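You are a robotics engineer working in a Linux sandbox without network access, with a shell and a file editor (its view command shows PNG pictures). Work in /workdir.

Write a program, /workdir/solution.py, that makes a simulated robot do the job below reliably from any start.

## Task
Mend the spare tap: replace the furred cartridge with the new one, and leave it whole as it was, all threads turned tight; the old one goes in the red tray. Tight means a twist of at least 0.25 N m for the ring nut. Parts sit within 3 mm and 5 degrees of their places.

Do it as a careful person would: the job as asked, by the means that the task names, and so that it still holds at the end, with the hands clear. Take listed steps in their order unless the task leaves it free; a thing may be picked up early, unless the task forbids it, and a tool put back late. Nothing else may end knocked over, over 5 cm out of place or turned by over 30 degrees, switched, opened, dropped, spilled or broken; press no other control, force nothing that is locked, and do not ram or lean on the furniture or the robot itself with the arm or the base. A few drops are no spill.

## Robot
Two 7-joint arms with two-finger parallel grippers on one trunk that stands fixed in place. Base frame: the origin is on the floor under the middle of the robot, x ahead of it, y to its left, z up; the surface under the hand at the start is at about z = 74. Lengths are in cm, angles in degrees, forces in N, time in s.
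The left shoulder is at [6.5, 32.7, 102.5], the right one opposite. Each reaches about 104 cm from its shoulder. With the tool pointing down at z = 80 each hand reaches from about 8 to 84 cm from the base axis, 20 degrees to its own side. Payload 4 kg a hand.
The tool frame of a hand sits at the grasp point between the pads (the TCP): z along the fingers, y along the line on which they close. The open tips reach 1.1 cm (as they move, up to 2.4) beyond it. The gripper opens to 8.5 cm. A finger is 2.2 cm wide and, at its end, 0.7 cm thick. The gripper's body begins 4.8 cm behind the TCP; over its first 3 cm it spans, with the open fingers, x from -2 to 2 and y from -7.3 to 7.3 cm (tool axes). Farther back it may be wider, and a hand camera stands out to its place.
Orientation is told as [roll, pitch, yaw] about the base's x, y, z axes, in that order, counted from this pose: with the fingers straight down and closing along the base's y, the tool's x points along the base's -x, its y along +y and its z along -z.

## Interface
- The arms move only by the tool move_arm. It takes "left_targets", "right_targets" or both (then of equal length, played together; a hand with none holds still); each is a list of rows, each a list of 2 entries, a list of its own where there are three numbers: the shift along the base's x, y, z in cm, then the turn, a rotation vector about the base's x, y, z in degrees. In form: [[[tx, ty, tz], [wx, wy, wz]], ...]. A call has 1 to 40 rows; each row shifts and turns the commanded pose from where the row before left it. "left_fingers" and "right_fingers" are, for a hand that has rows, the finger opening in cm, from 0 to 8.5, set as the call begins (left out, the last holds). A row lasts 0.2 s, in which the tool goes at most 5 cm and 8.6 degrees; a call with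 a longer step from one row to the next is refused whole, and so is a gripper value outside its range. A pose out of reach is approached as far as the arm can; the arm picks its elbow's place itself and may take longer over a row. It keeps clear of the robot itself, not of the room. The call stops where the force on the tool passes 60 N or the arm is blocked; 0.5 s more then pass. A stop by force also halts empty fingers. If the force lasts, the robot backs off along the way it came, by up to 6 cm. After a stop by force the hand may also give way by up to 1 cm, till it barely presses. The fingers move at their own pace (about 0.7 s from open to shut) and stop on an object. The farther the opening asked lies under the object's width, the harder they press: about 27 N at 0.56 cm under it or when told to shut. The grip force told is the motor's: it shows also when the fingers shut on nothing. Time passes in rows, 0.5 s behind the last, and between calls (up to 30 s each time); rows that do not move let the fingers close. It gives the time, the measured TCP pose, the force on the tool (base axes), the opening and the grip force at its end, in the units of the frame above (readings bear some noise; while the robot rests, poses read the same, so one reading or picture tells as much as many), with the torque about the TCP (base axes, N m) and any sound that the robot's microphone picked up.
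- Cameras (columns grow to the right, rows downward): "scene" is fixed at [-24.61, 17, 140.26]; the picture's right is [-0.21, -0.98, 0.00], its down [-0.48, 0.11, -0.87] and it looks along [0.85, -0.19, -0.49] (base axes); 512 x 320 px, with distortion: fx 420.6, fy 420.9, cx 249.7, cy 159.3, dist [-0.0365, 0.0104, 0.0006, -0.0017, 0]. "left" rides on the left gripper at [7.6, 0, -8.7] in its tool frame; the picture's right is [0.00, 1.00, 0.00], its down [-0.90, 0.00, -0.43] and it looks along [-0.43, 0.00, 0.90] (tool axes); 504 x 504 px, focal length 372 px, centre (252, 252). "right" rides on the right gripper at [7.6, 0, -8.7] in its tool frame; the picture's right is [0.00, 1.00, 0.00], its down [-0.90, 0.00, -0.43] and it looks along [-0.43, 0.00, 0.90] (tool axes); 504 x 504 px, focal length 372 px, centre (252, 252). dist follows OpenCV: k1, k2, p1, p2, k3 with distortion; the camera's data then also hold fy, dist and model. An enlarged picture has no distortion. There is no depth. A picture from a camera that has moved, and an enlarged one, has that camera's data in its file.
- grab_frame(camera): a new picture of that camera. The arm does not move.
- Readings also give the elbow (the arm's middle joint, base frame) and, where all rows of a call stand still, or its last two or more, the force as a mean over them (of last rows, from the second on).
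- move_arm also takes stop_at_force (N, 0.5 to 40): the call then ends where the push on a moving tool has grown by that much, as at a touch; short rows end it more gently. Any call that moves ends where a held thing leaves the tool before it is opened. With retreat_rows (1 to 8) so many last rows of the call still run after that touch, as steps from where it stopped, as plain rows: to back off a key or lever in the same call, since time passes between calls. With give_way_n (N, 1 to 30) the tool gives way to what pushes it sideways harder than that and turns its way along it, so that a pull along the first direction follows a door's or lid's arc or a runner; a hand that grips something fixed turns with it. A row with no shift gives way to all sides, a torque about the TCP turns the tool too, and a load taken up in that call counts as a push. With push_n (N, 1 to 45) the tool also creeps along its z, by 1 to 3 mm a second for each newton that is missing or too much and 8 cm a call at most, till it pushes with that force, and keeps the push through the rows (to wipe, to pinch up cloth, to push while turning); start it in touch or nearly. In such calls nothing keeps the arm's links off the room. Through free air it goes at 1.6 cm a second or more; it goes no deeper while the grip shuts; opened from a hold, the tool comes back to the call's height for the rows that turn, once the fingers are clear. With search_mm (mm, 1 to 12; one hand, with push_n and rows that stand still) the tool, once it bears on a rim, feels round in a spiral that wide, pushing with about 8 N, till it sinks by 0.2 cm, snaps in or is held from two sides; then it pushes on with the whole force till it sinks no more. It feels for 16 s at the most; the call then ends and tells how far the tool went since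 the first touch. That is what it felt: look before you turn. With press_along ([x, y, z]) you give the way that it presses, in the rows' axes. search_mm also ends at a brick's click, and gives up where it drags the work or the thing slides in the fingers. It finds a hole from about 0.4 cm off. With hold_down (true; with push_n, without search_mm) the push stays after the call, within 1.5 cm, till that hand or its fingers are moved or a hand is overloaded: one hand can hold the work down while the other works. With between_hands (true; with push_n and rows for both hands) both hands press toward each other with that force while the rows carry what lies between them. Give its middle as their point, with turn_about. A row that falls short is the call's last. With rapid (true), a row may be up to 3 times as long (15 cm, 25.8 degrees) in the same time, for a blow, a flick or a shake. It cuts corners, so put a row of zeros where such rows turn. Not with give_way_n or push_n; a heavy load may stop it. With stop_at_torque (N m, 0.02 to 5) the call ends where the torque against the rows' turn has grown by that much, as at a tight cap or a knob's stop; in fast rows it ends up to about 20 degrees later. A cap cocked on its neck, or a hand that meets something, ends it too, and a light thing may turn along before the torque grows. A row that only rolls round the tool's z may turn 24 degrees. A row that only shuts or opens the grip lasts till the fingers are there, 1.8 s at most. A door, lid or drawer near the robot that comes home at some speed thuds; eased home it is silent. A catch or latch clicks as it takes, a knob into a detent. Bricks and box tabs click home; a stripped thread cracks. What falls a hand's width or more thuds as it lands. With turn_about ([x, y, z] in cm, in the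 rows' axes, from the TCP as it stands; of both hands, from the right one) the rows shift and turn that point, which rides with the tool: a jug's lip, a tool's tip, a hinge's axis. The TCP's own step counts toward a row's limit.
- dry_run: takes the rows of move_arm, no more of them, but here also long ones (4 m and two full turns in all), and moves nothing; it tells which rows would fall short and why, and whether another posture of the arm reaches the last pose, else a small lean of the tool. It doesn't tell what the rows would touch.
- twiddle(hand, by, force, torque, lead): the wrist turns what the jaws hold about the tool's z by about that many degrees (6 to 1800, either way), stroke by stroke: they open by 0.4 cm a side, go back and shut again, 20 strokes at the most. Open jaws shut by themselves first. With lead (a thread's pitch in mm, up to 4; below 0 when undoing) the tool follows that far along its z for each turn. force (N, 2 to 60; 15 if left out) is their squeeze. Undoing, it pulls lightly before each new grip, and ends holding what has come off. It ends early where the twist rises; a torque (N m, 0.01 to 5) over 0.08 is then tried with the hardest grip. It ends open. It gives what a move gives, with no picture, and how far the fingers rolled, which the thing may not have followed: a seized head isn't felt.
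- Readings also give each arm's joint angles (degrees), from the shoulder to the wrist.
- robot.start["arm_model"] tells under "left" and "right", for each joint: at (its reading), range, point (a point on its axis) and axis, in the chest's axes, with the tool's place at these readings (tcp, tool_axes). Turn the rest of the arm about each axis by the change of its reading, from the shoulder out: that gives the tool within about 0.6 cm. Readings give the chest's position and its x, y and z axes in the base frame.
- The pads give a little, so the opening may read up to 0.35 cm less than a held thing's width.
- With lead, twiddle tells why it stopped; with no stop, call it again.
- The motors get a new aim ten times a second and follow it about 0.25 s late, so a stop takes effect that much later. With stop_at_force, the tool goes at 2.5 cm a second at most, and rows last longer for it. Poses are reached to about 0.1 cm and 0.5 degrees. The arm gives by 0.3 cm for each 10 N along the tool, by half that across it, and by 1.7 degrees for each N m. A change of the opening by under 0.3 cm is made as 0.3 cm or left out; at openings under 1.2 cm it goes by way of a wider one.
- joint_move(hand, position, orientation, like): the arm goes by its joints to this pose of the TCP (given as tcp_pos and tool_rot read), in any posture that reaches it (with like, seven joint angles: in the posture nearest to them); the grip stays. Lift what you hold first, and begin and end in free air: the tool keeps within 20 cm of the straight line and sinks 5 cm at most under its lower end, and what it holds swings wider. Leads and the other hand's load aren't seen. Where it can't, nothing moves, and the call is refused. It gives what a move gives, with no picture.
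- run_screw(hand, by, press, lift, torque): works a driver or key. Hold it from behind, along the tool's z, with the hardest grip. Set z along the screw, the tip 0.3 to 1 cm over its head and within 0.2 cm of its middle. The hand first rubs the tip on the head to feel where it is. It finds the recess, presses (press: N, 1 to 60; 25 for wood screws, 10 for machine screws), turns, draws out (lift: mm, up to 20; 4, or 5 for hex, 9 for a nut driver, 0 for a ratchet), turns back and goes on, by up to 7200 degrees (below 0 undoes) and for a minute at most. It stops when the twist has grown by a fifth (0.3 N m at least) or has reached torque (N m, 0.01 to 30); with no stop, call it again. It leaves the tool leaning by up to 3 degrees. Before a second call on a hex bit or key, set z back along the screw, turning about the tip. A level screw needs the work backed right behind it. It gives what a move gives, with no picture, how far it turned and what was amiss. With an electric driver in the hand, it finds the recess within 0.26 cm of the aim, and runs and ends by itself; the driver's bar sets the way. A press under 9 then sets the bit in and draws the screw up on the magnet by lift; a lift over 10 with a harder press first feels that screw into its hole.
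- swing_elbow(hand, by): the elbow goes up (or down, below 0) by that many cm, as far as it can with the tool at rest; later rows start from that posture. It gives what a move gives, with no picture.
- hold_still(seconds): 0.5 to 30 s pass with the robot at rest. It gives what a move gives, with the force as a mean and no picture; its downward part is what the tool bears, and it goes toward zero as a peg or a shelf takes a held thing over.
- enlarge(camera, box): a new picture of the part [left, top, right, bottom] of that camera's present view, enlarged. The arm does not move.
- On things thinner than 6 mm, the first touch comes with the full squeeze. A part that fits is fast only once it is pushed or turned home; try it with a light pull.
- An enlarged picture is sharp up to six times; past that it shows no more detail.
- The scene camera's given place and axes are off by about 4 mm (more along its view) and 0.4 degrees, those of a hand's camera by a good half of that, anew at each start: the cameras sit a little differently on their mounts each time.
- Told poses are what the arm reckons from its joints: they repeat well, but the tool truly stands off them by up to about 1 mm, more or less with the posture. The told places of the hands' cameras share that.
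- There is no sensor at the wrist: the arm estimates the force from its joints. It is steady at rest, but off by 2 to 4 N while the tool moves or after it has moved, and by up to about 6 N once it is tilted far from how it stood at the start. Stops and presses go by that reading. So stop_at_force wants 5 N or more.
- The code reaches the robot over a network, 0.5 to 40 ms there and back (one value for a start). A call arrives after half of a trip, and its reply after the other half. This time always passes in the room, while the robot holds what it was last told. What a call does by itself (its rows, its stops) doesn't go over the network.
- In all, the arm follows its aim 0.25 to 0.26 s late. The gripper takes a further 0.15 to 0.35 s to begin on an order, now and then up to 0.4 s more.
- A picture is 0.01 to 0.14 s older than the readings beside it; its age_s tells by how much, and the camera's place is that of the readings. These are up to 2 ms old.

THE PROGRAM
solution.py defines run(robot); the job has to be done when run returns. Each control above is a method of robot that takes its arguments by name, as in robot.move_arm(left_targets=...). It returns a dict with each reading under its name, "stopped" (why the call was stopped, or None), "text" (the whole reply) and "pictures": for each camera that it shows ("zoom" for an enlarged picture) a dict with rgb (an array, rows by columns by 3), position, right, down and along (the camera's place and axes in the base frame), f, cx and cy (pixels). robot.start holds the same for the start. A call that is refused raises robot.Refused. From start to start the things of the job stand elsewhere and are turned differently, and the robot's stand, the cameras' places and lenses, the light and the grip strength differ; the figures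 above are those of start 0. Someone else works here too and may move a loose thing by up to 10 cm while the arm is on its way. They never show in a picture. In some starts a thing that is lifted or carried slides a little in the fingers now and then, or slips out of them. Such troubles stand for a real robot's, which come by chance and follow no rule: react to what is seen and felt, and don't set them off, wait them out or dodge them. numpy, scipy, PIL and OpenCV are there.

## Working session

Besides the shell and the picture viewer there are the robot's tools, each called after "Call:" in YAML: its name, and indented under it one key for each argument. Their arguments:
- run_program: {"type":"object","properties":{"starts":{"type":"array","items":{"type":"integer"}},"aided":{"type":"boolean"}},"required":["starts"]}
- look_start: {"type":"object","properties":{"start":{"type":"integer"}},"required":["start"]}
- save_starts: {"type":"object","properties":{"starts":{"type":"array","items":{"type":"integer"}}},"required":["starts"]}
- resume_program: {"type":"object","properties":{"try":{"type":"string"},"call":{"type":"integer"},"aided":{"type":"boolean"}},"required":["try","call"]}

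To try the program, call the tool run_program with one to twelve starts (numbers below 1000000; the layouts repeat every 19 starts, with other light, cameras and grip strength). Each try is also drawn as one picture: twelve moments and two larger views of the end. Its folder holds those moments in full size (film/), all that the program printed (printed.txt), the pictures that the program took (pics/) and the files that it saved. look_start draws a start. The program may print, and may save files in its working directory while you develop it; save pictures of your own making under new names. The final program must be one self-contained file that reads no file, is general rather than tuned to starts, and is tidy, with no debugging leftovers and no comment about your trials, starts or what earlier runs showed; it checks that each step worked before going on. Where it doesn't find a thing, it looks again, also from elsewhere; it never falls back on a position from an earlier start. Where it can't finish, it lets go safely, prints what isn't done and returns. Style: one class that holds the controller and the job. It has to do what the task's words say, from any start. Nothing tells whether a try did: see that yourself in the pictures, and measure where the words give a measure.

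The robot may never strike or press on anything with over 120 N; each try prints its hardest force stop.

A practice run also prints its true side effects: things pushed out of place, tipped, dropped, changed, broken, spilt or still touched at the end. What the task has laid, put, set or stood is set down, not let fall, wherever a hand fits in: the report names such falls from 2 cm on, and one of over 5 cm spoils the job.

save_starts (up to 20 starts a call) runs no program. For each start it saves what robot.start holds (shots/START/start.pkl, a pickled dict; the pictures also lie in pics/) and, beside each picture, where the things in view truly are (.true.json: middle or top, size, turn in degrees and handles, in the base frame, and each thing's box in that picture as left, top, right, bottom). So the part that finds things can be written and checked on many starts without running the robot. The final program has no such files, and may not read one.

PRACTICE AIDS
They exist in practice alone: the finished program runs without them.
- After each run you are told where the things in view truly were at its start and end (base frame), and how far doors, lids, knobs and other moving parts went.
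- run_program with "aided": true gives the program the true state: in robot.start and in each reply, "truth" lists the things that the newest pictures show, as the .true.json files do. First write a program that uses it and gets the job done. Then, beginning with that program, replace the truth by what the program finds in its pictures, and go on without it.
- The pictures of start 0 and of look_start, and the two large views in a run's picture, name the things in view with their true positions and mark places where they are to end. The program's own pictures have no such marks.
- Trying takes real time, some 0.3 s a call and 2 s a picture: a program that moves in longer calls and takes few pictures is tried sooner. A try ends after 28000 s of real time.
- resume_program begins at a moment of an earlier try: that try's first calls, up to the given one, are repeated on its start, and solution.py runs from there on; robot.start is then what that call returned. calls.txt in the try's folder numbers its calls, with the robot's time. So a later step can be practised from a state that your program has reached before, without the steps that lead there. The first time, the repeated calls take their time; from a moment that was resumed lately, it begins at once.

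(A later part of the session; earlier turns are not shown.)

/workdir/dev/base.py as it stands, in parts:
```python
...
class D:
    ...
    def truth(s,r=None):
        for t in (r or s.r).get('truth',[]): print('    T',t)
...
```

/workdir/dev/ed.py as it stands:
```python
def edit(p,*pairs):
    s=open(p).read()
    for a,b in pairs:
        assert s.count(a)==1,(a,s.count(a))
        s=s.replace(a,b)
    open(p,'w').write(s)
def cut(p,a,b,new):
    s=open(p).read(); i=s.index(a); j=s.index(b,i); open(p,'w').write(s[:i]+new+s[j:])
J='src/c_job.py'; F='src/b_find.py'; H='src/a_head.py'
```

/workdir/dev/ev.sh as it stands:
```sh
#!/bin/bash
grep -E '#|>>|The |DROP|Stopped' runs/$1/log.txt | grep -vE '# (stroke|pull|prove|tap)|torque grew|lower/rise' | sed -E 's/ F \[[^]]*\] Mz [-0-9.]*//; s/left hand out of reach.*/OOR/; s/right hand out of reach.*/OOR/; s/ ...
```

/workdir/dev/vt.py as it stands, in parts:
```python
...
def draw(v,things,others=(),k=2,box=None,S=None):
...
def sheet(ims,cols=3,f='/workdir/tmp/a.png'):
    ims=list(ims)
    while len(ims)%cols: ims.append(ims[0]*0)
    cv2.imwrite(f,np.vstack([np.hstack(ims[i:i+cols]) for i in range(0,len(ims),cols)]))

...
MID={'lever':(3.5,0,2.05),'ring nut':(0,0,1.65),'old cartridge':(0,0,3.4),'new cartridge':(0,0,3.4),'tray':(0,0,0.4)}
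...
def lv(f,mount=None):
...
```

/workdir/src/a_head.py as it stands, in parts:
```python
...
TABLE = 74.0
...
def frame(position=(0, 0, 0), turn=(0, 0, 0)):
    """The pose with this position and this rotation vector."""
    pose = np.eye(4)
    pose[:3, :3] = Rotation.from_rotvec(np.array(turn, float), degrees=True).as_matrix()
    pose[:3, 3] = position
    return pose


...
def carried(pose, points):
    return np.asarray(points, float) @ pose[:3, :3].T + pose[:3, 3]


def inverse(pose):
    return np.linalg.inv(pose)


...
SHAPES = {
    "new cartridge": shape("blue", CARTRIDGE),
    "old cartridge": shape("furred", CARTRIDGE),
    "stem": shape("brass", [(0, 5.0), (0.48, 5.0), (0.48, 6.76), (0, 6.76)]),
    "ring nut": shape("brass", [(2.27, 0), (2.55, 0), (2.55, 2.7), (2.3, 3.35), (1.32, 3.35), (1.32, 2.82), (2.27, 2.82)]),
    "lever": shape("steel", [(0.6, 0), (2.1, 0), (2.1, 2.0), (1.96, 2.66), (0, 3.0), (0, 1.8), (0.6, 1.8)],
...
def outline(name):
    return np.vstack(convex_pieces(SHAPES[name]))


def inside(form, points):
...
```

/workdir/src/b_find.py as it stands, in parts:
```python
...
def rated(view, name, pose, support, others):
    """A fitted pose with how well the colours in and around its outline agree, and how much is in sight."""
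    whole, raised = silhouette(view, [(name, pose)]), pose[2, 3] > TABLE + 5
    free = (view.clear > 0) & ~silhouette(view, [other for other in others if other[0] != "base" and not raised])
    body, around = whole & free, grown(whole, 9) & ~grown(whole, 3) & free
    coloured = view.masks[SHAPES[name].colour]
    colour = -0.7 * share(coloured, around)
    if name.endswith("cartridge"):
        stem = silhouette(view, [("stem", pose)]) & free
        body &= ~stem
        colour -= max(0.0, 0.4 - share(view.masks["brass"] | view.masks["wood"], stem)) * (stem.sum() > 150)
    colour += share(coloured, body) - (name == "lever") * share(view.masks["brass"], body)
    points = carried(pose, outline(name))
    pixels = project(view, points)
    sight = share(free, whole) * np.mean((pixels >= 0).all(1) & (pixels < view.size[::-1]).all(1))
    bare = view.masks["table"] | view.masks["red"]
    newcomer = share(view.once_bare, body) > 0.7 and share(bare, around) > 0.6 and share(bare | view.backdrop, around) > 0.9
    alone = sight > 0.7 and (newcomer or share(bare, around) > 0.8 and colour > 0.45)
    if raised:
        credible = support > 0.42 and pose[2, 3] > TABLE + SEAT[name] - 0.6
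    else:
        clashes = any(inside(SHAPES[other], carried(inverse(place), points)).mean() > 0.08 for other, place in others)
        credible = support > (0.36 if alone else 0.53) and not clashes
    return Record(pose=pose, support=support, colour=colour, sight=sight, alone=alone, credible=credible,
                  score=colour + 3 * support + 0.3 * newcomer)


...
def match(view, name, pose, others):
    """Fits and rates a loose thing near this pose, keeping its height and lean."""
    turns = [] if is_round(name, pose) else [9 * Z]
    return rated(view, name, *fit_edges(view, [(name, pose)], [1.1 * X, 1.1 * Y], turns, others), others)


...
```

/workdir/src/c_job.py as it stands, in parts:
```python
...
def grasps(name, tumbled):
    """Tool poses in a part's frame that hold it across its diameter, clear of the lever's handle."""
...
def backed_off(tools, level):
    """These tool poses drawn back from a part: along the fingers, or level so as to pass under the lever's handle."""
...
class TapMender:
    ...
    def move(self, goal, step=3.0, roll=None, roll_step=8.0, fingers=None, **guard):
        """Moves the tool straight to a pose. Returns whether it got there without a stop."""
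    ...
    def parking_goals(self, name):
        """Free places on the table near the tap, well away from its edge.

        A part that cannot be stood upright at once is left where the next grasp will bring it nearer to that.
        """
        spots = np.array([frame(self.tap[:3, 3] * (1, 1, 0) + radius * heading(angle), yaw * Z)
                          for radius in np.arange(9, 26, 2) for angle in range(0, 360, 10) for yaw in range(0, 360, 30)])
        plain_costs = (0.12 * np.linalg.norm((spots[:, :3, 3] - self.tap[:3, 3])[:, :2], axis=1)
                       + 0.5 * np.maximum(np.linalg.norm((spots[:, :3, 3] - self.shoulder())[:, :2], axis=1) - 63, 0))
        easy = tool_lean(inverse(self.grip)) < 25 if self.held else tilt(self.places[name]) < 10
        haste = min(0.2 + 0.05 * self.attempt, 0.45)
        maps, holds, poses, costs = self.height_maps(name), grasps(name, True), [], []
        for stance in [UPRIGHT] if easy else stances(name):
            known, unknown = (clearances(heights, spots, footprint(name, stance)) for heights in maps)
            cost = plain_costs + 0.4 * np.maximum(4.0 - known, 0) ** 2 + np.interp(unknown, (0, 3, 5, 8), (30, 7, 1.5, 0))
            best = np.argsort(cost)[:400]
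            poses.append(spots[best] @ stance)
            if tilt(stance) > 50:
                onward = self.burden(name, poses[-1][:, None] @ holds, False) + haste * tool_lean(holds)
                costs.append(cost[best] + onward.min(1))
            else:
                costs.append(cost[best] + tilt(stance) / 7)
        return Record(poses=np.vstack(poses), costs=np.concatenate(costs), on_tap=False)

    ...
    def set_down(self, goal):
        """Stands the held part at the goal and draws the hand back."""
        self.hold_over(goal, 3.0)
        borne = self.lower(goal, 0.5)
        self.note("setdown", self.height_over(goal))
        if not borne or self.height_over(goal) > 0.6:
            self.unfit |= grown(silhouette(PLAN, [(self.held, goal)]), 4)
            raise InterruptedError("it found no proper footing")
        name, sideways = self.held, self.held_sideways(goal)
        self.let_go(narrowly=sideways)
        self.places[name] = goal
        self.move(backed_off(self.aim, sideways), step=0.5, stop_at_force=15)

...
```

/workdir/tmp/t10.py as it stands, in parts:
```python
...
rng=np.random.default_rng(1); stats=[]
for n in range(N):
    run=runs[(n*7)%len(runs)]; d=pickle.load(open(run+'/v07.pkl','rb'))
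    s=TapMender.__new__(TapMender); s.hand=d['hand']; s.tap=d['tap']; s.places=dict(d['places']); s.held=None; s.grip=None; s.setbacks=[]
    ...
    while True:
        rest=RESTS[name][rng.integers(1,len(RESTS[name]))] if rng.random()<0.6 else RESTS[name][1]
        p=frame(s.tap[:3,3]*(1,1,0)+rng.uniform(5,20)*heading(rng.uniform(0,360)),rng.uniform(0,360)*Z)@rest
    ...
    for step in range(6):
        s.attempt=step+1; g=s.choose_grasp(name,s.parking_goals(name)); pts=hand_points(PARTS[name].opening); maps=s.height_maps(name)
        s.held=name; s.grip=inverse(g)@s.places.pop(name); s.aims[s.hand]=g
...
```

Call:
run_program:
  starts: [47,55,56,59,60]
  aided: true

```text
start 47: the program ran to its end; ended at 546 s after 128 calls; force stops 0; side effects: none; picture: runs/039_start47/film.png
truly, at the start (base frame, cm): new cartridge middle [60.3, -3.7, 77.4], turned 85.0 degrees; ring nut middle [46.0, -3.9, 83.3], turned 0.0 degrees; tap lever middle [46.0, -7.4, 87.4], turned 0.0 degrees; red tray top [43.3, 4.8, 74.4], turned -176.0 degrees; mixer tap leaflet middle [53.7, 24.8, 87.3], turned -8.0 degrees; red tray middle [43.3, 4.8, 75.1], turned -176.0 degrees
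truly, at the end (base frame, cm): new cartridge middle [60.8, -1.6, 77.4], turned 76.0 degrees; ring nut middle [46.0, -3.9, 83.3], turned 0.0 degrees; tap lever middle [55.4, -6.5, 76.0], turned -54.0 degrees; furred cartridge middle [46.0, -3.9, 83.8], turned 0.0 degrees; red tray top [43.2, 4.5, 74.4], turned -177.0 degrees; striped tea towel middle [4.0, 44.8, 100.8], its own corners [[20.8, 45.8, 88.7], [-10.7, 45.5, 87.4], [-12.0, 44.2, 89.9], [18.9, 43.7, 88.7]], 6% lying open; mixer tap leaflet middle [53.7, 24.8, 87.3], turned -8.0 degrees
truly, parts that move: brown carton left wall turns from 90 (shut) to 0 (open) degrees: 2 at the start, 2 to 2 on the way, 2 at the end; brown carton left bottom flap turns from 90 (shut) to 0 (open) degrees: 0 at the start, 0 to 0 on the way, 0 at the end; brown carton left top flap turns from 90 (shut) to 0 (open) degrees: 0 at the start, 0 to 0 on the way, 0 at the end; brown carton front bottom flap turns from 90 (shut) to 0 (open) degrees: 0 at the start, 0 to 0 on the way, 0 at the end; brown carton front top flap turns from 90 (shut) to 0 (open) degrees: 0 at the start, 0 to 0 on the way, 0 at the end; brown carton back bottom flap turns from 90 (shut) to 0 (open) degrees: 0 at the start, 0 to 0 on the way, 0 at the end
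 The lever: slip. Stopped the lever was not found right looks 31 cpu 324 grip 32.0 Ez 125.61 Ey -34.8 -5.61  inserts 0 twists

start 55: the program ran to its end; ended at 382 s after 70 calls; force stops 0; side effects: mt lever on the floor; picture: runs/039_start55/film.png
truly, at the start (base frame, cm): new cartridge middle [37.6, 0.3, 77.4], turned -169.0 degrees; ring nut middle [51.0, 0.1, 83.3], turned -45.0 degrees; tap lever middle [48.5, -2.4, 87.4], turned -45.0 degrees; red tray top [63.8, -6.0, 74.4], turned 128.0 degrees; blue caramel jar middle [65.8, -19.7, 76.2], turned -45.0 degrees; red tray middle [63.8, -6.0, 75.1], turned 128.0 degrees
truly, at the end (base frame, cm): new cartridge middle [37.6, 0.3, 77.4], turned -169.0 degrees; ring nut middle [51.0, 0.1, 83.3], turned -45.0 degrees; tap lever middle [56.1, 59.4, 1.6], turned -72.0 degrees; furred cartridge middle [51.0, 0.1, 83.8], turned -45.0 degrees; red tray top [63.8, -6.0, 74.4], turned 128.0 degrees; striped tea towel middle [55.7, 64.2, 100.8], its own corners [[68.3, 53.0, 88.7], [45.9, 75.1, 87.4], [44.0, 75.1, 89.9], [65.5, 52.8, 88.7]], 6% lying open
truly, parts that move: brown carton left wall turns from 90 (shut) to 0 (open) degrees: 2 at the start, 2 to 2 on the way, 2 at the end; brown carton left bottom flap turns from 90 (shut) to 0 (open) degrees: 0 at the start, 0 to 0 on the way, 0 at the end; brown carton left top flap turns from 90 (shut) to 0 (open) degrees: 0 at the start, 0 to 0 on the way, 0 at the end; brown carton front bottom flap turns from 90 (shut) to 0 (open) degrees: 0 at the start, 0 to 0 on the way, 0 at the end
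 Stopped the lever was not found right looks 19 cpu 269 grip 35.9 Ez 121.9 Ey -35.89 -6.79  inserts 0 twists

start 56: the program ran to its end; ended at 492 s after 255 calls; force stops 0; side effects: none; picture: runs/039_start56/film.png
truly, at the start (base frame, cm): new cartridge middle [44.4, -10.0, 77.4], turned -149.0 degrees; ring nut middle [43.9, 0.1, 83.3], turned -45.0 degrees; tap lever middle [41.4, -2.4, 87.4], turned -45.0 degrees; red tray top [54.8, -3.3, 74.4], turned -127.0 degrees; mixer tap leaflet middle [72.1, 16.4, 87.3], turned -40.0 degrees
truly, at the end (base frame, cm): new cartridge middle [44.4, -10.0, 77.4], turned -149.0 degrees; ring nut middle [43.9, 0.1, 83.3], turned -46.0 degrees; tap lever middle [42.9, 16.4, 76.0], turned -86.0 degrees; furred cartridge middle [43.9, 0.1, 83.8], turned -45.0 degrees; red tray top [54.8, -3.3, 74.4], turned -127.0 degrees; striped tea towel middle [48.7, 64.2, 100.8], its own corners [[61.2, 53.0, 88.7], [38.8, 75.1, 87.4], [36.9, 75.1, 89.9], [58.5, 52.8, 88.7]], 6% lying open
truly, parts that move: brown carton left wall turns from 90 (shut) to 0 (open) degrees: 2 at the start, 2 to 2 on the way, 2 at the end; brown carton left bottom flap turns from 90 (shut) to 0 (open) degrees: 0 at the start, 0 to 0 on the way, 0 at the end; brown carton left top flap turns from 90 (shut) to 0 (open) degrees: 0 at the start, 0 to 0 on the way, 0 at the end; brown carton front top flap turns from 90 (shut) to 0 (open) degrees: 0 at the start, 0 to 0 on the way, 0 at the end; brown carton front bottom flap turns from 90 (shut) to 0 (open) degrees: 0 at the start, 0 to 0 on the way, 0 at the end; brown carton back wall turns from 90 (shut) to 0 (open) degrees: 178 at the start, 178 to 178 on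 the way, 178 at the end; brown carton back bottom flap turns from 90 (shut) to 0 (open) degrees: 0 at the start, 0 to 0 on the way, 0 at the end; brown carton back top flap turns from 90 (shut) to 0 (open) degrees: 0 at the start, 0 to 0 on the way, 0 at the end
 DROP [0] 12s DROP [90, 90, 0] 153s DROP [90, 90, 0] 133s right looks 37 cpu 126 grip 33.4 Ez 109.0 Ey -42.2 3.79  inserts 0 twists

start 59: the program ran to its end; ended at 794 s after 428 calls; force stops 0; side effects: none; picture: runs/039_start59/film.png
truly, at the start (base frame, cm): new cartridge middle [57.7, 5.3, 77.4], turned 125.0 degrees; ring nut middle [51.0, 0.1, 83.3], turned -45.0 degrees; tap lever middle [48.5, -2.4, 87.4], turned -45.0 degrees; red tray top [69.4, 4.3, 74.4], turned -45.0 degrees; striped tea towel middle [55.7, 64.2, 100.8], its own corners [[68.3, 53.0, 88.7], [45.9, 75.1, 87.4], [44.0, 75.1, 89.9], [65.5, 52.9, 88.7]], 6% lying open; blue caramel jar middle [65.8, -19.7, 76.2], turned -45.0 degrees; mixer tap leaflet middle [80.7, 17.6, 87.3], turned -50.0 degrees; red tray middle [69.4, 4.3, 75.1], turned -45.0 degrees
truly, at the end (base frame, cm): new cartridge middle [57.7, 5.3, 77.4], turned 125.0 degrees; ring nut middle [51.0, 0.1, 83.3], turned -45.0 degrees; tap lever middle [63.2, -7.9, 76.0], turned 0.0 degrees; furred cartridge middle [51.0, 0.1, 83.8], turned -45.0 degrees; red tray top [69.4, 4.3, 74.4], turned -45.0 degrees
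truly, parts that move: brown carton left wall turns from 90 (shut) to 0 (open) degrees: 2 at the start, 2 to 2 on the way, 2 at the end; brown carton left bottom flap turns from 90 (shut) to 0 (open) degrees: 0 at the start, 0 to 0 on the way, 0 at the end; brown carton left top flap turns from 90 (shut) to 0 (open) degrees: 0 at the start, 0 to 0 on the way, 0 at the end; brown carton front bottom flap turns from 90 (shut) to 0 (open) degrees: 0 at the start, 0 to 0 on the way, 0 at the end; brown carton front top flap turns from 90 (shut) to 0 (open) degrees: 0 at the start, 0 to 0 on the way, 0 at the end; brown carton back bottom flap turns from 90 (shut) to 0 (open) degrees: 0 at the start, 0 to 0 on the way, 0 at the end; brown carton back wall turns from 90 (shut) to 0 (open) degrees: 178 at the start, 178 to 178 on the way, 178 at the end; brown carton back top flap turns from 90 (shut) to 0 (open) degrees: 0 at the start, 0 to 0 on the way, 0 at the end
 DROP [173, 173, 173, 90, 0] 261s The lever: it is no longer where it was seen. DROP [90, 28, 0] 115s DROP [90, 90, 90, 0, 0] 236s left looks 65 cpu 202 grip 27.4 Ez 105.79 Ey -4.6 37.7  inserts 0 twists

start 60: the program ran to its end; ended at 731 s after 403 calls; force stops 0; side effects: none; picture: runs/039_start60/film.png
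truly, at the start (base frame, cm): new cartridge middle [46.2, 8.7, 77.4], turned -157.0 degrees; ring nut middle [51.0, 0.1, 83.3], turned -45.0 degrees; tap lever middle [48.5, -2.4, 87.4], turned -45.0 degrees; red tray top [69.4, 4.3, 74.4], turned -45.0 degrees; blue caramel jar middle [65.8, -19.7, 76.2], turned -45.0 degrees; red jam jar middle [72.9, -12.7, 76.2], turned -45.0 degrees
truly, at the end (base frame, cm): new cartridge middle [46.0, 8.8, 77.4], turned -158.0 degrees; ring nut middle [51.0, 0.1, 83.3], turned -45.0 degrees; tap lever middle [57.6, 13.2, 76.0], turned -150.0 degrees; furred cartridge middle [51.0, 0.1, 83.8], turned -45.0 degrees; red tray top [69.7, 3.9, 74.4], turned -41.0 degrees; striped tea towel middle [55.7, 64.2, 100.8], its own corners [[68.3, 53.0, 88.7], [45.9, 75.1, 87.4], [44.0, 75.1, 89.9], [65.5, 52.8, 88.7]], 6% lying open
truly, parts that move: brown carton left wall turns from 90 (shut) to 0 (open) degrees: 2 at the start, 2 to 2 on the way, 2 at the end; brown carton left bottom flap turns from 90 (shut) to 0 (open) degrees: 0 at the start, 0 to 0 on the way, 0 at the end; brown carton left top flap turns from 90 (shut) to 0 (open) degrees: 0 at the start, 0 to 0 on the way, 0 at the end; brown carton front bottom flap turns from 90 (shut) to 0 (open) degrees: 0 at the start, 0 to 0 on the way, 0 at the end; brown carton front top flap turns from 90 (shut) to 0 (open) degrees: 0 at the start, 0 to 0 on the way, 0 at the end; brown carton back bottom flap turns from 90 (shut) to 0 (open) degrees: 0 at the start, 0 to 0 on the way, 0 at the end; brown carton back wall turns from 90 (shut) to 0 (open) degrees: 178 at the start, 178 to 178 on the way, 178 at the end; brown carton back top flap turns from 90 (shut)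 to 0 (open) degrees: 0 at the start, 0 to 0 on the way, 0 at the end
 DROP [173, 173, 173, 90, 0] 260s DROP [0] 7s DROP [173, 173, 173, 90, 0, 0] 298s left looks 62 cpu 174 grip 38.5 Ez 112.8 Ey -2.1 45.5  inserts 0 twists
```

```bash
cd /workdir && for s in 47 55 56 59 60; do echo == $s; grep -E 'TIP|DROP|The |grip.*tilt 28' runs/039_start$s/log.txt | cut -c1-150; done
```

```text
== 47
The lever: it slipped out of the fingers; trying again.
== 55
== 56
DROP [0] 12s
  # grip lever v21 at [49.6  9.5 78.2] tilt 28 err [ 0.24 -0.17  0.14] eyaw -0.1 ttilt 28 [0.61] in tool [-0.19 -0.01  1.59]
  # TIP 1 down [-2.7  3.3  2.9] 28 151.0 tool [0.  0.  2.5]
  # TIP 2 open [-2.7  3.7  2. ] 30 161.0 tool [0.  0.  2.5]
  # TIP 3 back [-2.9  3.1  2. ] 0 173.0 tool [1.6 0.1 2.7]
  # TIP 4 back [-2.9  3.1  2. ] 0 173.0 tool [3.5 0.  2.8]
  # TIP 5 back [-2.9  3.1  2. ] 0 173.0 tool [5. 0. 3.]
  # TIP 6 up [-2.9  3.1  2. ] 0 173.0 tool [5. 0. 9.]
DROP [90, 90, 0] 153s
  # grip lever v36 at [46.7 17.1 78.1] tilt 28 err [ 0.13 -0.1   0.13] eyaw -2.8 ttilt 30 [0.66] in tool [-0.15 -0.01  2.01]
  # TIP 7 down [-0.6 -3.6  3. ] 30 -59.0 tool [0.  0.  2.8]
  # TIP 8 open [-0.8 -4.   2.7] 23 -72.0 tool [-0.  -0.   2.8]
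  # TIP 9 back [-1. -4.  2.] 0 -86.0 tool [ 1.5 -0.   3. ]
  # TIP 10 back [-1. -4.  2.] 0 -86.0 tool [ 2.6 -0.1  3.4]
  # TIP 11 back [-1. -4.  2.] 0 -86.0 tool [ 3.  -0.   3.6]
  # TIP 12 up [-1. -4.  2.] 0 -86.0 tool [3.2 0.  9.5]
DROP [90, 90, 0] 133s
== 59
  # grip lever v27 at [ 53.9 -16.6  77.9] tilt 28 err [0.1  0.03 0.11] eyaw -1.0 ttilt 28 [0.64] in tool [-0.59 -0.05  1.57]
  # TIP 1 down [-2.5 -3.3  2.8] 28 61.0 tool [0.  0.  2.5]
  # TIP 2 open [-2.7 -3.6  2.3] 25 53.0 tool [0.  0.  2.5]
  # TIP 3 back [-2.4 -3.3  2. ] 0 48.0 tool [ 1.5 -0.   2.6]
  # TIP 4 back [-2.4 -3.3  2. ] 0 48.0 tool [ 3.5 -0.   2.8]
  # TIP 5 back [-2.4 -3.3  2. ] 0 48.0 tool [ 5.1 -0.   2.8]
  # TIP 6 up [-2.4 -3.3  2. ] 0 48.0 tool [5.  0.1 8.9]
DROP [173, 173, 173, 90, 0] 261s
  # TIP 7 down [-2.4 -3.2  2.8] 29 -149.0 tool [0.  0.  2.9]
  # TIP 8 open [-2.6 -3.7  1.8] 46 -157.0 tool [-0.  -0.   2.8]
  # TIP 9 back [-2.4 -3.3  2. ] 1 -167.0 tool [ 1.5 -0.1  3. ]
  # TIP 10 back [-2.4 -3.3  2. ] 0 -167.0 tool [ 3.4 -0.1  3.2]
  # TIP 11 back [-2.4 -3.3  2. ] 0 -167.0 tool [ 4.9 -0.1  3.5]
  # TIP 12 up [-2.4 -3.3  2. ] 0 -167.0 tool [ 4.9 -0.1  9.5]
The lever: it is no longer where it was seen; trying again.
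DROP [90, 28, 0] 115s
  # grip lever v59 at [63.9 -2.1 77.9] tilt 28 err [0.2  0.13 0.07] eyaw 0.1 ttilt 28 [0.51] in tool [ 0.41 -0.06  2.05]
  # TIP 13 down [-2.4  3.3  2.8] 27 60.0 tool [0.  0.  2.9]
  # TIP 14 open [-2.7  3.7  2. ] 34 69.0 tool [-0.   0.   2.9]
  # TIP 15 back [-2.5  3.4  2. ] 0 78.0 tool [ 1.4 -0.   3. ]
  # TIP 16 back [-2.5  3.4  2. ] 0 78.0 tool [ 3.5 -0.   3.2]
  # TIP 17 back [-2.5  3.4  2. ] 0 78.0 tool [ 5.  -0.1  3.3]
  # TIP 18 up [-2.5  3.4  2. ] 0 78.0 tool [ 5.  -0.   9.4]
DROP [90, 90, 90, 0, 0] 236s
== 60
  # grip lever v27 at [ 53.7 -16.9  77.6] tilt 28 err [-0.39 -0.43 -0.32] eyaw -8.9 ttilt 28 [0.46] in tool [0.37 0.   1.89]
  # TIP 1 down [-2.2 -3.2  3.1] 28 71.0 tool [0.  0.  2.6]
  # TIP 2 open [-2.4 -3.6  2.8] 29 66.0 tool [0.  0.  2.6]
  # TIP 3 back [-2.7 -3.4  2. ] 0 50.0 tool [1.5 0.1 2.8]
  # TIP 4 back [-2.7 -3.4  2. ] 0 50.0 tool [ 3.5 -0.1  3. ]
  # TIP 5 back [-2.7 -3.4  2. ] 0 50.0 tool [5.  0.  3.2]
  # TIP 6 up [-2.7 -3.4  2. ] 0 50.0 tool [5.  0.  9.2]
DROP [173, 173, 173, 90, 0] 260s
DROP [0] 7s
  # grip lever v56 at [63.9 -7.4 78.2] tilt 28 err [-0.07 -0.06  0.03] eyaw -1.6 ttilt 28 [0.61] in tool [-0.27  0.02  1.73]
  # TIP 7 down [-1.3 -3.6  2.8] 28 -148.0 tool [-0.   0.   2.5]
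  # TIP 8 open [-2.9 -3.5  2. ] 0 178.0 tool [0.  0.  2.5]
  # TIP 9 back [-2.9 -3.5  2. ] 0 178.0 tool [1.5 0.  2.7]
  # TIP 10 back [-2.9 -3.5  2. ] 0 178.0 tool [3.5 0.  2.9]
  # TIP 11 back [-2.9 -3.5  2. ] 0 178.0 tool [5. 0. 3.]
  # TIP 12 up [-2.9 -3.5  2. ] 0 178.0 tool [5.  0.  9.1]
DROP [173, 173, 173, 90, 0, 0] 298s
```

```bash
cd /workdir && bash dev/ev.sh 039_start47 | head -40; cat > tmp/p.py <<'E'
exec(open('/workdir/dev/vt.py').read())
ims=[]
for n in [7,8,12,13,14,15]:
    v=lv(f'/workdir/runs/039_start47/v{n:02d}.pkl'); ims.append(cv2.resize(v.rgb[...,::-1],(440,440)))
sheet(ims)
E
python3 tmp/p.py
```

```text
 # find lever v6 at [46. -3.9 85.5] tilt 0 err [-0. -0.01 0.11] eyaw 0.2 c 0.87 s 0.72 v 1.00
 19 48.5 take/rise r [45.96, -3.88, 89.51] [-0.3, 0.1, -89.5] g 4.2 J [24, 61, 35] E [31, -27, 136] >> heard: pop
 36 79.0 travel/raise_elbow r [52.46, 7.42, 93.17] [35.7, 0.0, -59.6] g 6.44 J [150, -16, -77] E [15, -13, 138] >> OOR
 # find lever v7 at [47.5 11.9 77. ] tilt 173 err [-0.13 0.1 0.07] eyaw 179.7 ttilt 173 c 0.76 s 0.69 v 1.00
 # find lever v8 at [47.6 11.8 77. ] tilt 173 err [-0.04 0.05 0.07] eyaw 179.6 ttilt 173 c 0.89 s 0.71 v 1.00
 # find lever v9 at [47.6 11.7 77. ] tilt 173 err [-0.04 -0.01 0.07] eyaw 178.8 ttilt 173 c 0.69 s 0.60 v 0.88
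 # find lever v10 at [47.6 11.8 77. ] tilt 173 err [-0.04 -0.03 0.07] eyaw -180.0 ttilt 173 c 0.55 s 0.59 v 0.86
 # grip lever v12 at [ 58.9 -11.3 80.2] tilt 173 err [ 0.01 -0.04 0.15] eyaw 179.8 ttilt 173 [0.63] in tool [ 0.25 -0.02 0.96]
 # setdown 0.16
 # find lever v13 at [ 59. -11.2 77. ] tilt 173 err [-0.01 0.05 0.07] eyaw -178.9 ttilt 173 c 0.90 s 0.65 v 1.00
 # find lever v14 at [ 59. -11.3 77. ] tilt 173 err [-0.01 0.01 0.07] eyaw 179.9 ttilt 173 c 0.75 s 0.65 v 1.00
 # find lever v15 at [ 59. -11.3 77. ] tilt 173 err [-0.07 -0. 0.07] eyaw -179.9 ttilt 173 c 0.62 s 0.62 v 0.98
 87 212.7 travel/rise r [59.14, -11.28, 93.07] [-6.5, 1.2, -81.7] g 3.08 J [10, 82, 70] E [36, -27, 131] >> heard: thud | stopped in row 5 (right hand): the held thing le
The lever: it slipped out of the fingers.
 # find lever None v16 [55.4, -6.5, 76.0] 0
 # find lever None v17 [55.4, -6.5, 76.0] 0
 # find lever None v18 [55.4, -6.5, 76.0] 0
 # find lever None v19 [55.4, -6.5, 76.0] 0
 # find lever None v20 [55.4, -6.5, 76.0] 0
 # find lever None v21 [55.4, -6.5, 76.0] 0
 # find lever v22 at [51.6 -9.2 74. ] tilt 0 err [-0.88 -0.71 0.05] eyaw 178.7 c 0.60 s 0.38 v 0.98
 # find lever None v23 [55.4, -6.5, 76.0] 0
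 # find lever v24 at [59.3 -4.3 75.7] tilt 56 err [ 0.74 -0.37 -0.34] eyaw 26.6 c 0.81 s 0.56 v 0.72
 # find lever None v25 [55.4, -6.5, 76.0] 0
 # find lever None v26 [55.4, -6.5, 76.0] 0
 # find lever None v27 [55.4, -6.5, 76.0] 0
 # find lever None v28 [55.4, -6.5, 76.0] 0
 # find lever v29 at [33.7 19.6 75.7] tilt 56 err [-18.02 24.39 -0.34] eyaw 142.8 c 0.71 s 0.42 v 0.72
 # find lever None v30 [55.4, -6.5, 76.0] 0
 # find lever None v31 [55.4, -6.5, 76.0] 0
Stopped the lever was not found
```

View /workdir/tmp/a.png

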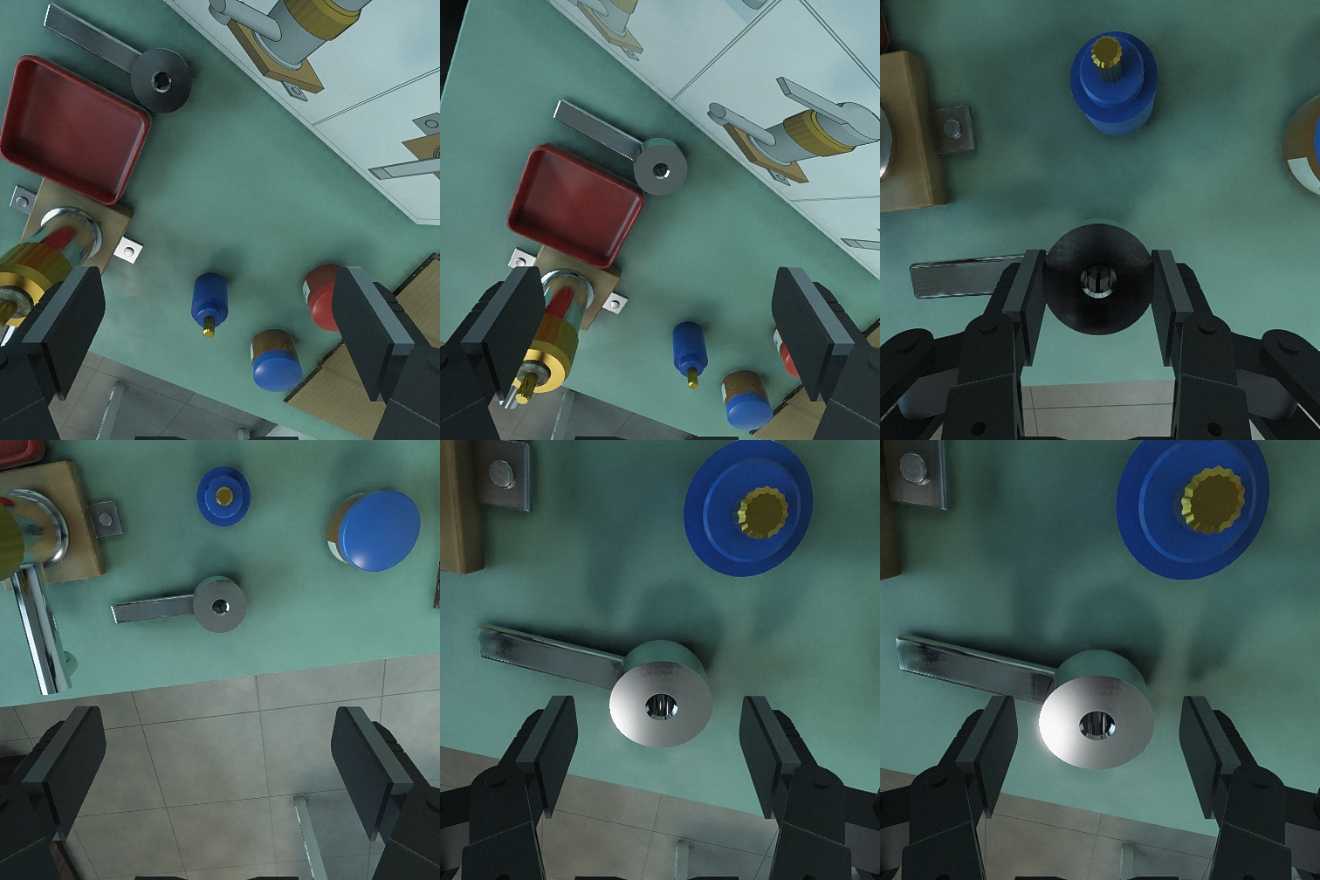

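```bash
cd /workdir && cat > tmp/p.py <<'E'
exec(open('/workdir/dev/vt.py').read())
ims=[]
for n in [16,17,18,20,22,23]:
    v=lv(f'/workdir/runs/039_start47/v{n:02d}.pkl'); others=[x for x in v.things if x[0] not in('lever','tray')]
    t=v.d.truth['tap lever']; P=frame(turn=(t['yaw']-90)*Z); P[:3,3]=np.array(t['centre'])-carried(P,MID['lever']); P[2,3]=TABLE
    m=match(v,'lever',P,others); print(n,'c%.2f s%.2f v%.2f sc%.2f'%(m.colour,m.support,m.sight,m.score),m.alone,m.credible,[ (o,round(inside(SHAPES[o], carried(inverse(p), carried(m.pose,outline('lever')))).mean(),2)) for o,p in others])
    ims.append(draw(v,[('lever',m.pose)],others,S=440))
sheet(ims)
E
python3 tmp/p.py
```

```text
16 c0.85 s0.74 v0.87 sc3.38 True False [('new cartridge', np.float64(0.16)), ('old cartridge', np.float64(0.0)), ('ring nut', np.float64(0.0)), ('base', np.float64(0.0)), ('body', np.float64(0.0))]
17 c0.92 s0.76 v0.86 sc3.51 True False [('new cartridge', np.float64(0.16)), ('old cartridge', np.float64(0.0)), ('ring nut', np.float64(0.0)), ('base', np.float64(0.0)), ('body', np.float64(0.0))]
18 c0.86 s0.67 v0.85 sc3.16 True False [('new cartridge', np.float64(0.16)), ('old cartridge', np.float64(0.0)), ('ring nut', np.float64(0.0)), ('base', np.float64(0.0)), ('body', np.float64(0.0))]
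20 c0.76 s0.61 v0.79 sc2.88 True False [('new cartridge', np.float64(0.18)), ('old cartridge', np.float64(0.0)), ('ring nut', np.float64(0.0)), ('base', np.float64(0.0)), ('body', np.float64(0.0))]
22 c0.92 s0.71 v0.37 sc3.36 False False [('new cartridge', np.float64(0.18)), ('old cartridge', np.float64(0.0)), ('ring nut', np.float64(0.0)), ('base', np.float64(0.0)), ('body', np.float64(0.0))]
23 c0.93 s0.74 v0.81 sc3.44 True False [('new cartridge', np.float64(0.18)), ('old cartridge', np.float64(0.0)), ('ring nut', np.float64(0.0)), ('base', np.float64(0.0)), ('body', np.float64(0.0))]
```

View /workdir/tmp/a.png

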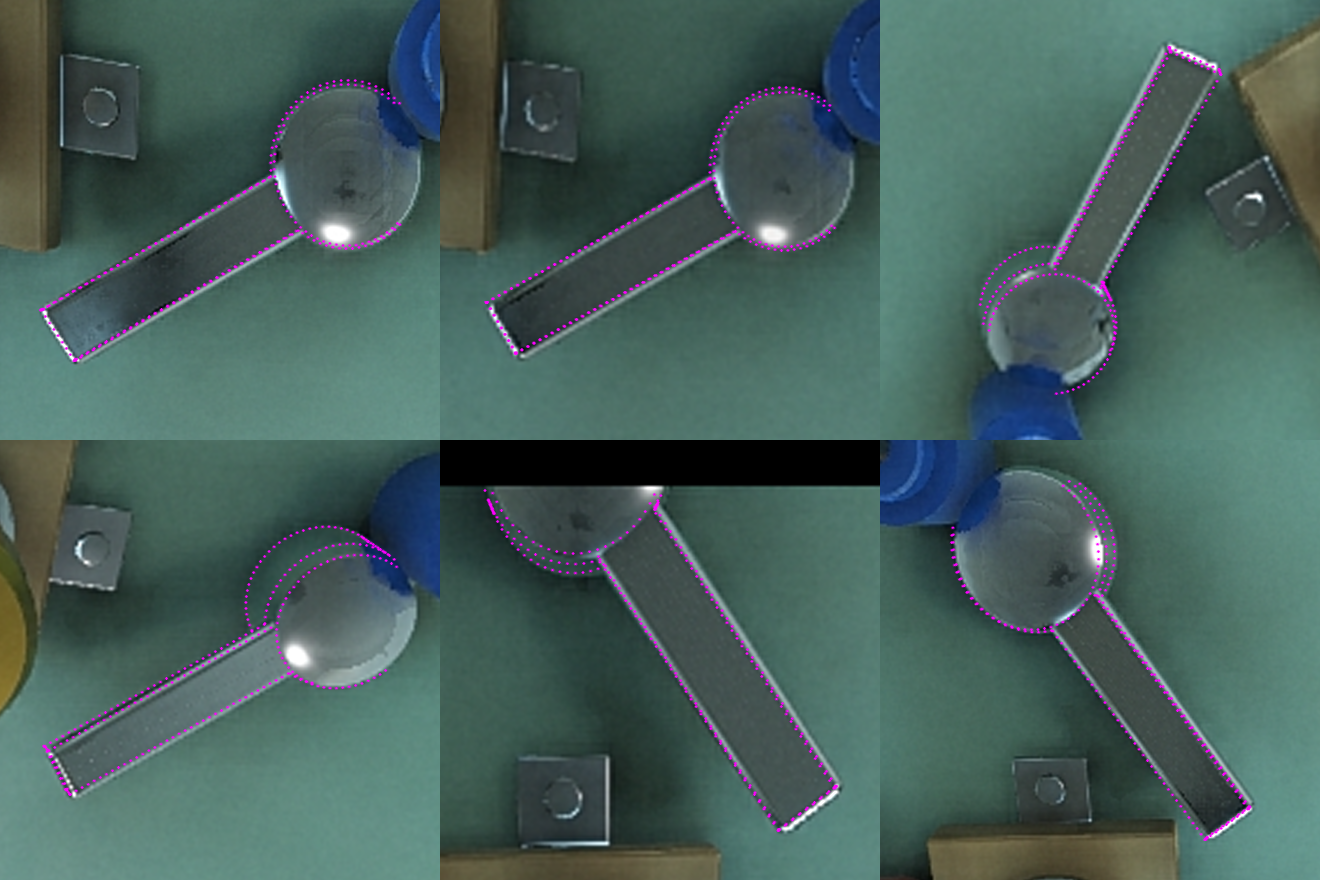

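```bash
cd /workdir && cat > tmp/e.py <<'E'
exec(open('dev/ed.py').read())
edit(F,('credible = support > (0.36 if alone else 0.53) and not clashes','credible = support > (0.6 if clashes else 0.36 if alone else 0.53)'))
edit(J,('self.move(backed_off(self.aim, sideways), step=0.5, stop_at_force=15)','self.move(backed_off(self.aim, sideways), step=0.5, stop_at_force=9)'))
edit('tmp/t10.py',("s.attempt=step+1;","s.attempt=step+int(os.environ.get('A',1));"),("if rng.random()<0.6 else","if rng.random()<0.2 else"))
E
python3 tmp/e.py; (A=0 OMP_NUM_THREADS=1 timeout 560 python3 tmp/t10.py src lever 12 v > tmp/o1.txt 2>&1 & A=5 OMP_NUM_THREADS=1 timeout 560 python3 tmp/t10.py src lever 12 v > tmp/o2.txt 2>&1; wait); cat tmp/o1.txt tmp/o2.txt | sed 's/_start/ /; s/ tw[-0-9]*//g'
```

```text
033 40 l [62.9 15.2] tilt 173: [41 s4 k3.0 u2.4] [-50 s6 k2.3 u-0.2] ->90 [-25 s2 k4.2 u2.5] [42 s9 k2.2 u1.4] ->28
035 47 r [ 51.3 -13.9] tilt 173: [-11 s1 k0.2 u2.0] [-11 s1 k2.7 u2.3] ->173 [49 s6 k1.0 u2.0] [-43 s5 k1.5 u3.0] ->90 [-20 s2 k1.4 u3.8] [42 s5 k2.1 u2.1] ->28
035 60 l [60.5  8.6] tilt 173: [-7 s1 k2.5 u8.4] [-7 s1 k2.5 u6.1] ->173 [-41 s3 k2.3 u-0.5] [50 s7 k2.7 u4.5] ->90 [21 s2 k3.8 u3.0] [-42 s5 k2.8 u1.4] ->28
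034 44 r [57.9 -3.1] tilt 173: [-7 s1 k-0.2 u1.4] [-7 s1 k4.0 u3.9] ->173 [51 s13 k3.2 u1.3] [-40 s4 k2.6 u2.4] ->90 [25 s2 k7.5 u4.5] [25 s2 k3.0 u4.9] ->90 [25 s2 k3.0 u4.9] [25 s2 k3.0 u4.9] ->90 [25 s2 k3.0 u4.9] [-42 s4 k2.7 u-5.2] ->28
035 56 r [52.9  7.1] tilt 173: [-41 s3 k1.0 u2.0] [50 s6 k1.8 u4.2] ->90 [-20 s2 k4.8 u3.0] [42 s4 k1.6 u2.8] ->28
035 63 r [ 56.3 -20.4] tilt 173: [-7 s1 k3.7 u4.7] [-7 s1 k4.0 u4.8] ->173 [50 s6 k1.8 u2.6] [-41 s3 k1.8 u2.5] ->90 [-25 s3 k2.0 u2.8] [-25 s2 k3.2 u3.7] ->90 [-25 s2 k3.2 u3.7] [42 s6 k2.4 u-0.2] ->28
035 45 r [51.8 -7.2] tilt 173: [-7 s1 k2.6 u2.3] [-7 s1 k4.5 u7.3] ->173 [-41 s3 k4.4 u1.4] [50 s6 k2.3 u2.1] ->90 [-25 s2 k3.2 u5.4] [42 s4 k2.6 u4.4] ->28
035 59 l [49.3  8. ] tilt 56: [21 s21 k0.2 u1.8] [42 s4 k4.3 u1.4] ->28
033 53 r [57.4 -9.4] tilt 173: [7 s1 k1.4 u6.5] [7 s1 k3.6 u4.2] ->173 [51 s6 k3.0 u6.0] [-40 s3 k2.6 u3.2] ->90 [-25 s3 k3.3 u6.9] [42 s4 k1.6 u6.1] ->28
035 55 r [46.3 12. ] tilt 173: [7 s1 k3.6 u0.3] [7 s1 k3.1 u4.2] ->173 [7 s1 k3.1 u4.2] [7 s1 k3.1 u4.2] ->173 [7 s1 k3.1 u4.2] [7 s1 k3.1 u4.2] ->173 [7 s1 k3.1 u4.2] [7 s1 k3.1 u4.2] ->173 [7 s1 k3.1 u4.2] [7 s1 k3.1 u4.2] ->173 [7 s1 k3.1 u4.2] [7 s1 k3.1 u4.2] ->173
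035 62 l [51.9 -0.6] tilt 173: [7 s1 k0.3 u2.5] [7 s1 k3.0 u5.4] ->173 [-41 s3 k2.1 u0.7] [50 s7 k1.2 u4.5] ->90 [20 s2 k3.3 u3.1] [-42 s4 k3.5 u-2.6] ->28
034 53 r [ 44.6 -17.4] tilt 173: [-7 s1 k1.5 u3.3] [-7 s1 k7.9 u4.7] ->173 [51 s6 k5.2 u3.1] [-40 s3 k2.6 u3.2] ->90 [-25 s3 k3.3 u6.5] [42 s4 k1.6 u6.2] ->28
steps [0 1 2 6 1 1 1] lean [50.4 51.3 51.3] strain [ 6.4 12.7 21.3] known [-0.2  0.2  1.4] unk [-5.2 -2.4  0.9] t 39.57591917117437
033 40 l [62.9 15.2] tilt 173: [41 s4 k3.0 u2.4] [-50 s6 k2.3 u-0.2] ->90 [-25 s2 k4.2 u2.5] [42 s9 k2.2 u1.4] ->28
035 47 r [ 51.3 -13.9] tilt 173: [-11 s1 k0.2 u2.0] [-11 s1 k2.7 u2.3] ->173 [49 s6 k1.0 u2.0] [-43 s5 k1.5 u3.0] ->90 [-20 s2 k1.4 u3.8] [42 s5 k2.1 u2.1] ->28
035 60 l [60.5  8.6] tilt 173: [-7 s1 k2.5 u8.4] [-7 s1 k2.5 u6.1] ->173 [-41 s3 k2.3 u-0.5] [50 s7 k2.7 u4.5] ->90 [21 s2 k3.8 u3.0] [-42 s5 k2.8 u1.4] ->28
034 44 r [57.9 -3.1] tilt 173: [-7 s1 k-0.2 u1.4] [-7 s1 k4.0 u3.9] ->173 [51 s13 k3.2 u1.3] [-40 s4 k2.6 u2.4] ->90 [25 s2 k7.5 u4.5] [-42 s4 k2.7 u-5.2] ->28
035 56 r [52.9  7.1] tilt 173: [-41 s3 k1.0 u2.0] [50 s6 k1.8 u4.2] ->90 [-20 s2 k4.8 u3.0] [42 s4 k1.6 u2.8] ->28
035 63 r [ 56.3 -20.4] tilt 173: [-32 s3 k3.3 u2.8] [60 s13 k1.2 u1.2] ->90 [-20 s2 k6.8 u1.2] [42 s4 k4.5 u2.1] ->28
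035 45 r [51.8 -7.2] tilt 173: [-31 s8 k4.2 u2.0] [60 s13 k5.8 u1.9] ->90 [20 s2 k10.4 u6.3] [-42 s4 k2.6 u3.7] ->28
035 59 l [49.3  8. ] tilt 56: [21 s21 k0.2 u1.8] [42 s4 k4.3 u1.4] ->28
033 53 r [57.4 -9.4] tilt 173: [7 s1 k1.4 u6.5] [7 s1 k7.9 u4.9] ->173 [51 s6 k5.2 u3.5] [-40 s3 k2.6 u3.2] ->90 [-25 s3 k3.3 u6.9] [42 s4 k1.6 u6.1] ->28
035 55 r [46.3 12. ] tilt 173: [7 s1 k3.6 u0.3] [7 s1 k3.1 u4.2] ->173 [7 s1 k3.1 u4.2] [7 s1 k3.1 u4.2] ->173 [7 s1 k3.1 u4.2] [7 s1 k3.1 u4.2] ->173 [7 s1 k3.1 u4.2] [7 s1 k3.1 u4.2] ->173 [7 s1 k3.1 u4.2] [7 s1 k3.1 u4.2] ->173 [7 s1 k3.1 u4.2] [7 s1 k3.1 u4.2] ->173
035 62 l [51.9 -0.6] tilt 173: [7 s1 k0.3 u2.5] [7 s1 k3.0 u5.4] ->173 [-41 s3 k2.1 u0.7] [50 s7 k1.2 u4.5] ->90 [20 s2 k3.3 u3.1] [-42 s4 k3.5 u-2.6] ->28
034 53 r [ 44.6 -17.4] tilt 173: [-7 s1 k1.5 u3.3] [-7 s1 k7.9 u4.7] ->173 [51 s6 k5.2 u3.1] [-40 s3 k2.6 u3.2] ->90 [-25 s3 k3.3 u6.5] [42 s4 k1.6 u6.2] ->28
steps [0 1 4 6 0 0 1] lean [50.5 59.1 60.3] strain [ 7.2 13.4 21.3] known [-0.2  0.2  1.3] unk [-5.2 -2.4  1.3] t 34.50836577018102
```

```bash
cd /workdir && cat > tmp/e.py <<'E'
exec(open('dev/ed.py').read())
edit(J,('haste = min(0.2 + 0.05 * self.attempt, 0.45)','haste = 0.3 + 0.05 * self.attempt'),
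('grasps(name, True), [], []','grasps(name, True)[::3], [], []'),
('best = np.argsort(cost)[:400]','best = np.argsort(cost)[:400 if easy else 1200]'))
E
python3 tmp/e.py; sed -i 's/for n in range(N):/for n in range(int(os.environ.get("K",0)),N,2):/; s/    run=runs\[(n\*7)/    rng=np.random.default_rng(n); run=runs[(n*7)/' tmp/t10.py
(K=0 A=0 OMP_NUM_THREADS=1 timeout 560 python3 tmp/t10.py src lever 20 v > tmp/o1.txt 2>&1 & K=1 A=0 OMP_NUM_THREADS=1 timeout 560 python3 tmp/t10.py src lever 20 v > tmp/o2.txt 2>&1; wait); cat tmp/o1.txt tmp/o2.txt | sed 's/_start/ /; s/ tw[-0-9]*//g'
```

```text
033 40 l [ 58.6 -17.3] tilt 173: [61 s15 k3.4 u1.0] [-30 s3 k2.1 u3.5] ->90 [21 s2 k4.0 u2.3] [-42 s5 k2.8 u1.3] ->28
035 60 l [54.7 -8.6] tilt 173: [-7 s1 k2.7 u2.1] [-7 s1 k8.9 u3.1] ->173 [51 s6 k0.7 u1.9] [-40 s3 k3.0 u3.4] ->90 [21 s2 k3.8 u3.0] [-42 s5 k2.8 u1.4] ->28
035 56 r [31.6  0.1] tilt 173: [-31 s3 k1.8 u2.1] [60 s13 k2.8 u2.4] ->90 [-20 s2 k7.9 u2.5] [42 s4 k1.6 u2.8] ->28
035 45 r [55.6 -7.9] tilt 173: [-7 s1 k2.6 u4.7] [-7 s1 k7.5 u2.8] ->173 [41 s3 k7.4 u6.9] [-50 s6 k2.3 u2.1] ->90 [25 s2 k3.2 u5.4] [-42 s4 k2.1 u4.6] ->28
033 53 r [43.5  1.6] tilt 90: [25 s3 k1.6 u1.2] [25 s2 k3.4 u5.3] ->90 [-25 s2 k3.2 u5.6] [42 s4 k4.9 u4.7] ->28
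035 62 l [ 52.7 -17.2] tilt 173: [50 s13 k4.0 u0.5] [-41 s3 k3.3 u2.9] ->90 [20 s2 k3.5 u1.2] [-42 s4 k3.5 u-2.6] ->28
035 58 l [65.2 17.9] tilt 173: [7 s1 k9.8 u3.7] [7 s1 k9.3 u3.8] ->173 [51 s6 k1.4 u1.8] [-40 s4 k2.6 u4.4] ->90 [21 s2 k3.8 u2.7] [-42 s3 k4.0 u2.7] ->28
035 51 r [ 48.4 -23.2] tilt 173: [-31 s3 k6.9 u1.2] [60 s14 k2.0 u0.2] ->90 [-21 s2 k4.4 u2.3] [42 s4 k4.1 u1.4] ->28
034 49 r [63.2 -8.9] tilt 173: [7 s1 k1.1 u5.1] [7 s1 k5.6 u4.2] ->173 [51 s6 k3.0 u6.3] [-40 s3 k2.6 u5.9] ->90 [-21 s3 k2.1 u7.0] [42 s4 k2.4 u5.4] ->28
033 40 l [48.  15.6] tilt 173: [-7 s1 k3.5 u1.8] [-7 s1 k9.0 u2.3] ->173 [51 s6 k1.4 u1.9] [-40 s4 k1.6 u1.5] ->90 [-25 s2 k1.8 u2.7] [42 s4 k1.4 u0.9] ->28
steps [0 0 5 5] lean [51.3 60.4 61.2] strain [ 6.4 14.3 14.7] known [0.7 1.1 1.6] unk [-2.6 -0.   1.3] t 42.973265051841736
035 47 r [57.9 11.3] tilt 173: [41 s10 k5.6 u2.7] [-50 s6 k0.9 u0.2] ->90 [-21 s2 k1.6 u2.6] [42 s3 k2.6 u2.1] ->28
034 44 r [40.2 -8.1] tilt 90: [-8 s1 k1.2 u2.5] [-8 s1 k2.9 u3.0] ->90 [-20 s2 k2.7 u2.7] [42 s4 k4.5 u2.1] ->28
035 63 r [61.6 -3.9] tilt 90: [-20 s2 k0.5 u4.6] [42 s4 k4.5 u2.1] ->28
035 59 l [39.3 -0.2] tilt 173: [-7 s1 k2.3 u2.8] [-7 s1 k3.6 u3.6] ->173 [41 s10 k3.9 u1.8] [-50 s7 k4.2 u1.0] ->90 [-25 s2 k5.1 u4.2] [42 s4 k5.2 u1.2] ->28
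035 55 r [ 55.2 -19.2] tilt 173: [-7 s1 k7.5 u2.3] [-7 s1 k3.0 u4.5] ->173 [-7 s1 k3.0 u4.5] [-7 s1 k3.0 u4.5] ->173 [-7 s1 k3.0 u4.5] [-7 s1 k3.0 u4.5] ->173 [-7 s1 k3.0 u4.5] [-7 s1 k3.0 u4.5] ->173 [-7 s1 k3.0 u4.5] [-7 s1 k3.0 u4.5] ->173 [-7 s1 k3.0 u4.5] [-7 s1 k3.0 u4.5] ->173
034 53 r [33.4 -7.8] tilt 173: [49 s11 k3.8 u-0.3] [-43 s4 k1.1 u4.4] ->90 [-25 s2 k1.9 u5.9] [42 s4 k1.6 u6.2] ->28
033 43 l [ 50.6 -16.4] tilt 173: [49 s14 k3.5 u2.1] [-43 s4 k1.0 u2.3] ->90 [21 s2 k1.4 u2.2] [-42 s4 k4.8 u-1.9] ->28
035 61 l [30.2 13.8] tilt 173: [41 s11 k1.9 u1.0] [-50 s6 k2.7 u1.3] ->90 [25 s2 k4.3 u3.4] [-42 s4 k1.2 u0.5] ->28
035 57 l [37.7  8.3] tilt 173: [-7 s1 k1.0 u1.9] [-7 s1 k5.9 u4.3] ->173 [-41 s4 k3.6 u3.0] [50 s6 k4.9 u2.0] ->90 [-20 s2 k3.5 u4.2] [42 s4 k3.6 u2.3] ->28
035 47 r [43.1 14.8] tilt 173: [51 s6 k2.2 u-0.9] [-40 s3 k0.8 u4.0] ->90 [-21 s2 k4.0 u5.0] [42 s4 k2.6 u2.1] ->28
steps [0 1 6 2 0 0 1] lean [49.7 50.1 51.3] strain [ 8.1 11.  14.2] known [0.5 0.7 1.1] unk [-1.9 -1.   0.8] t 42.754907441139224
```

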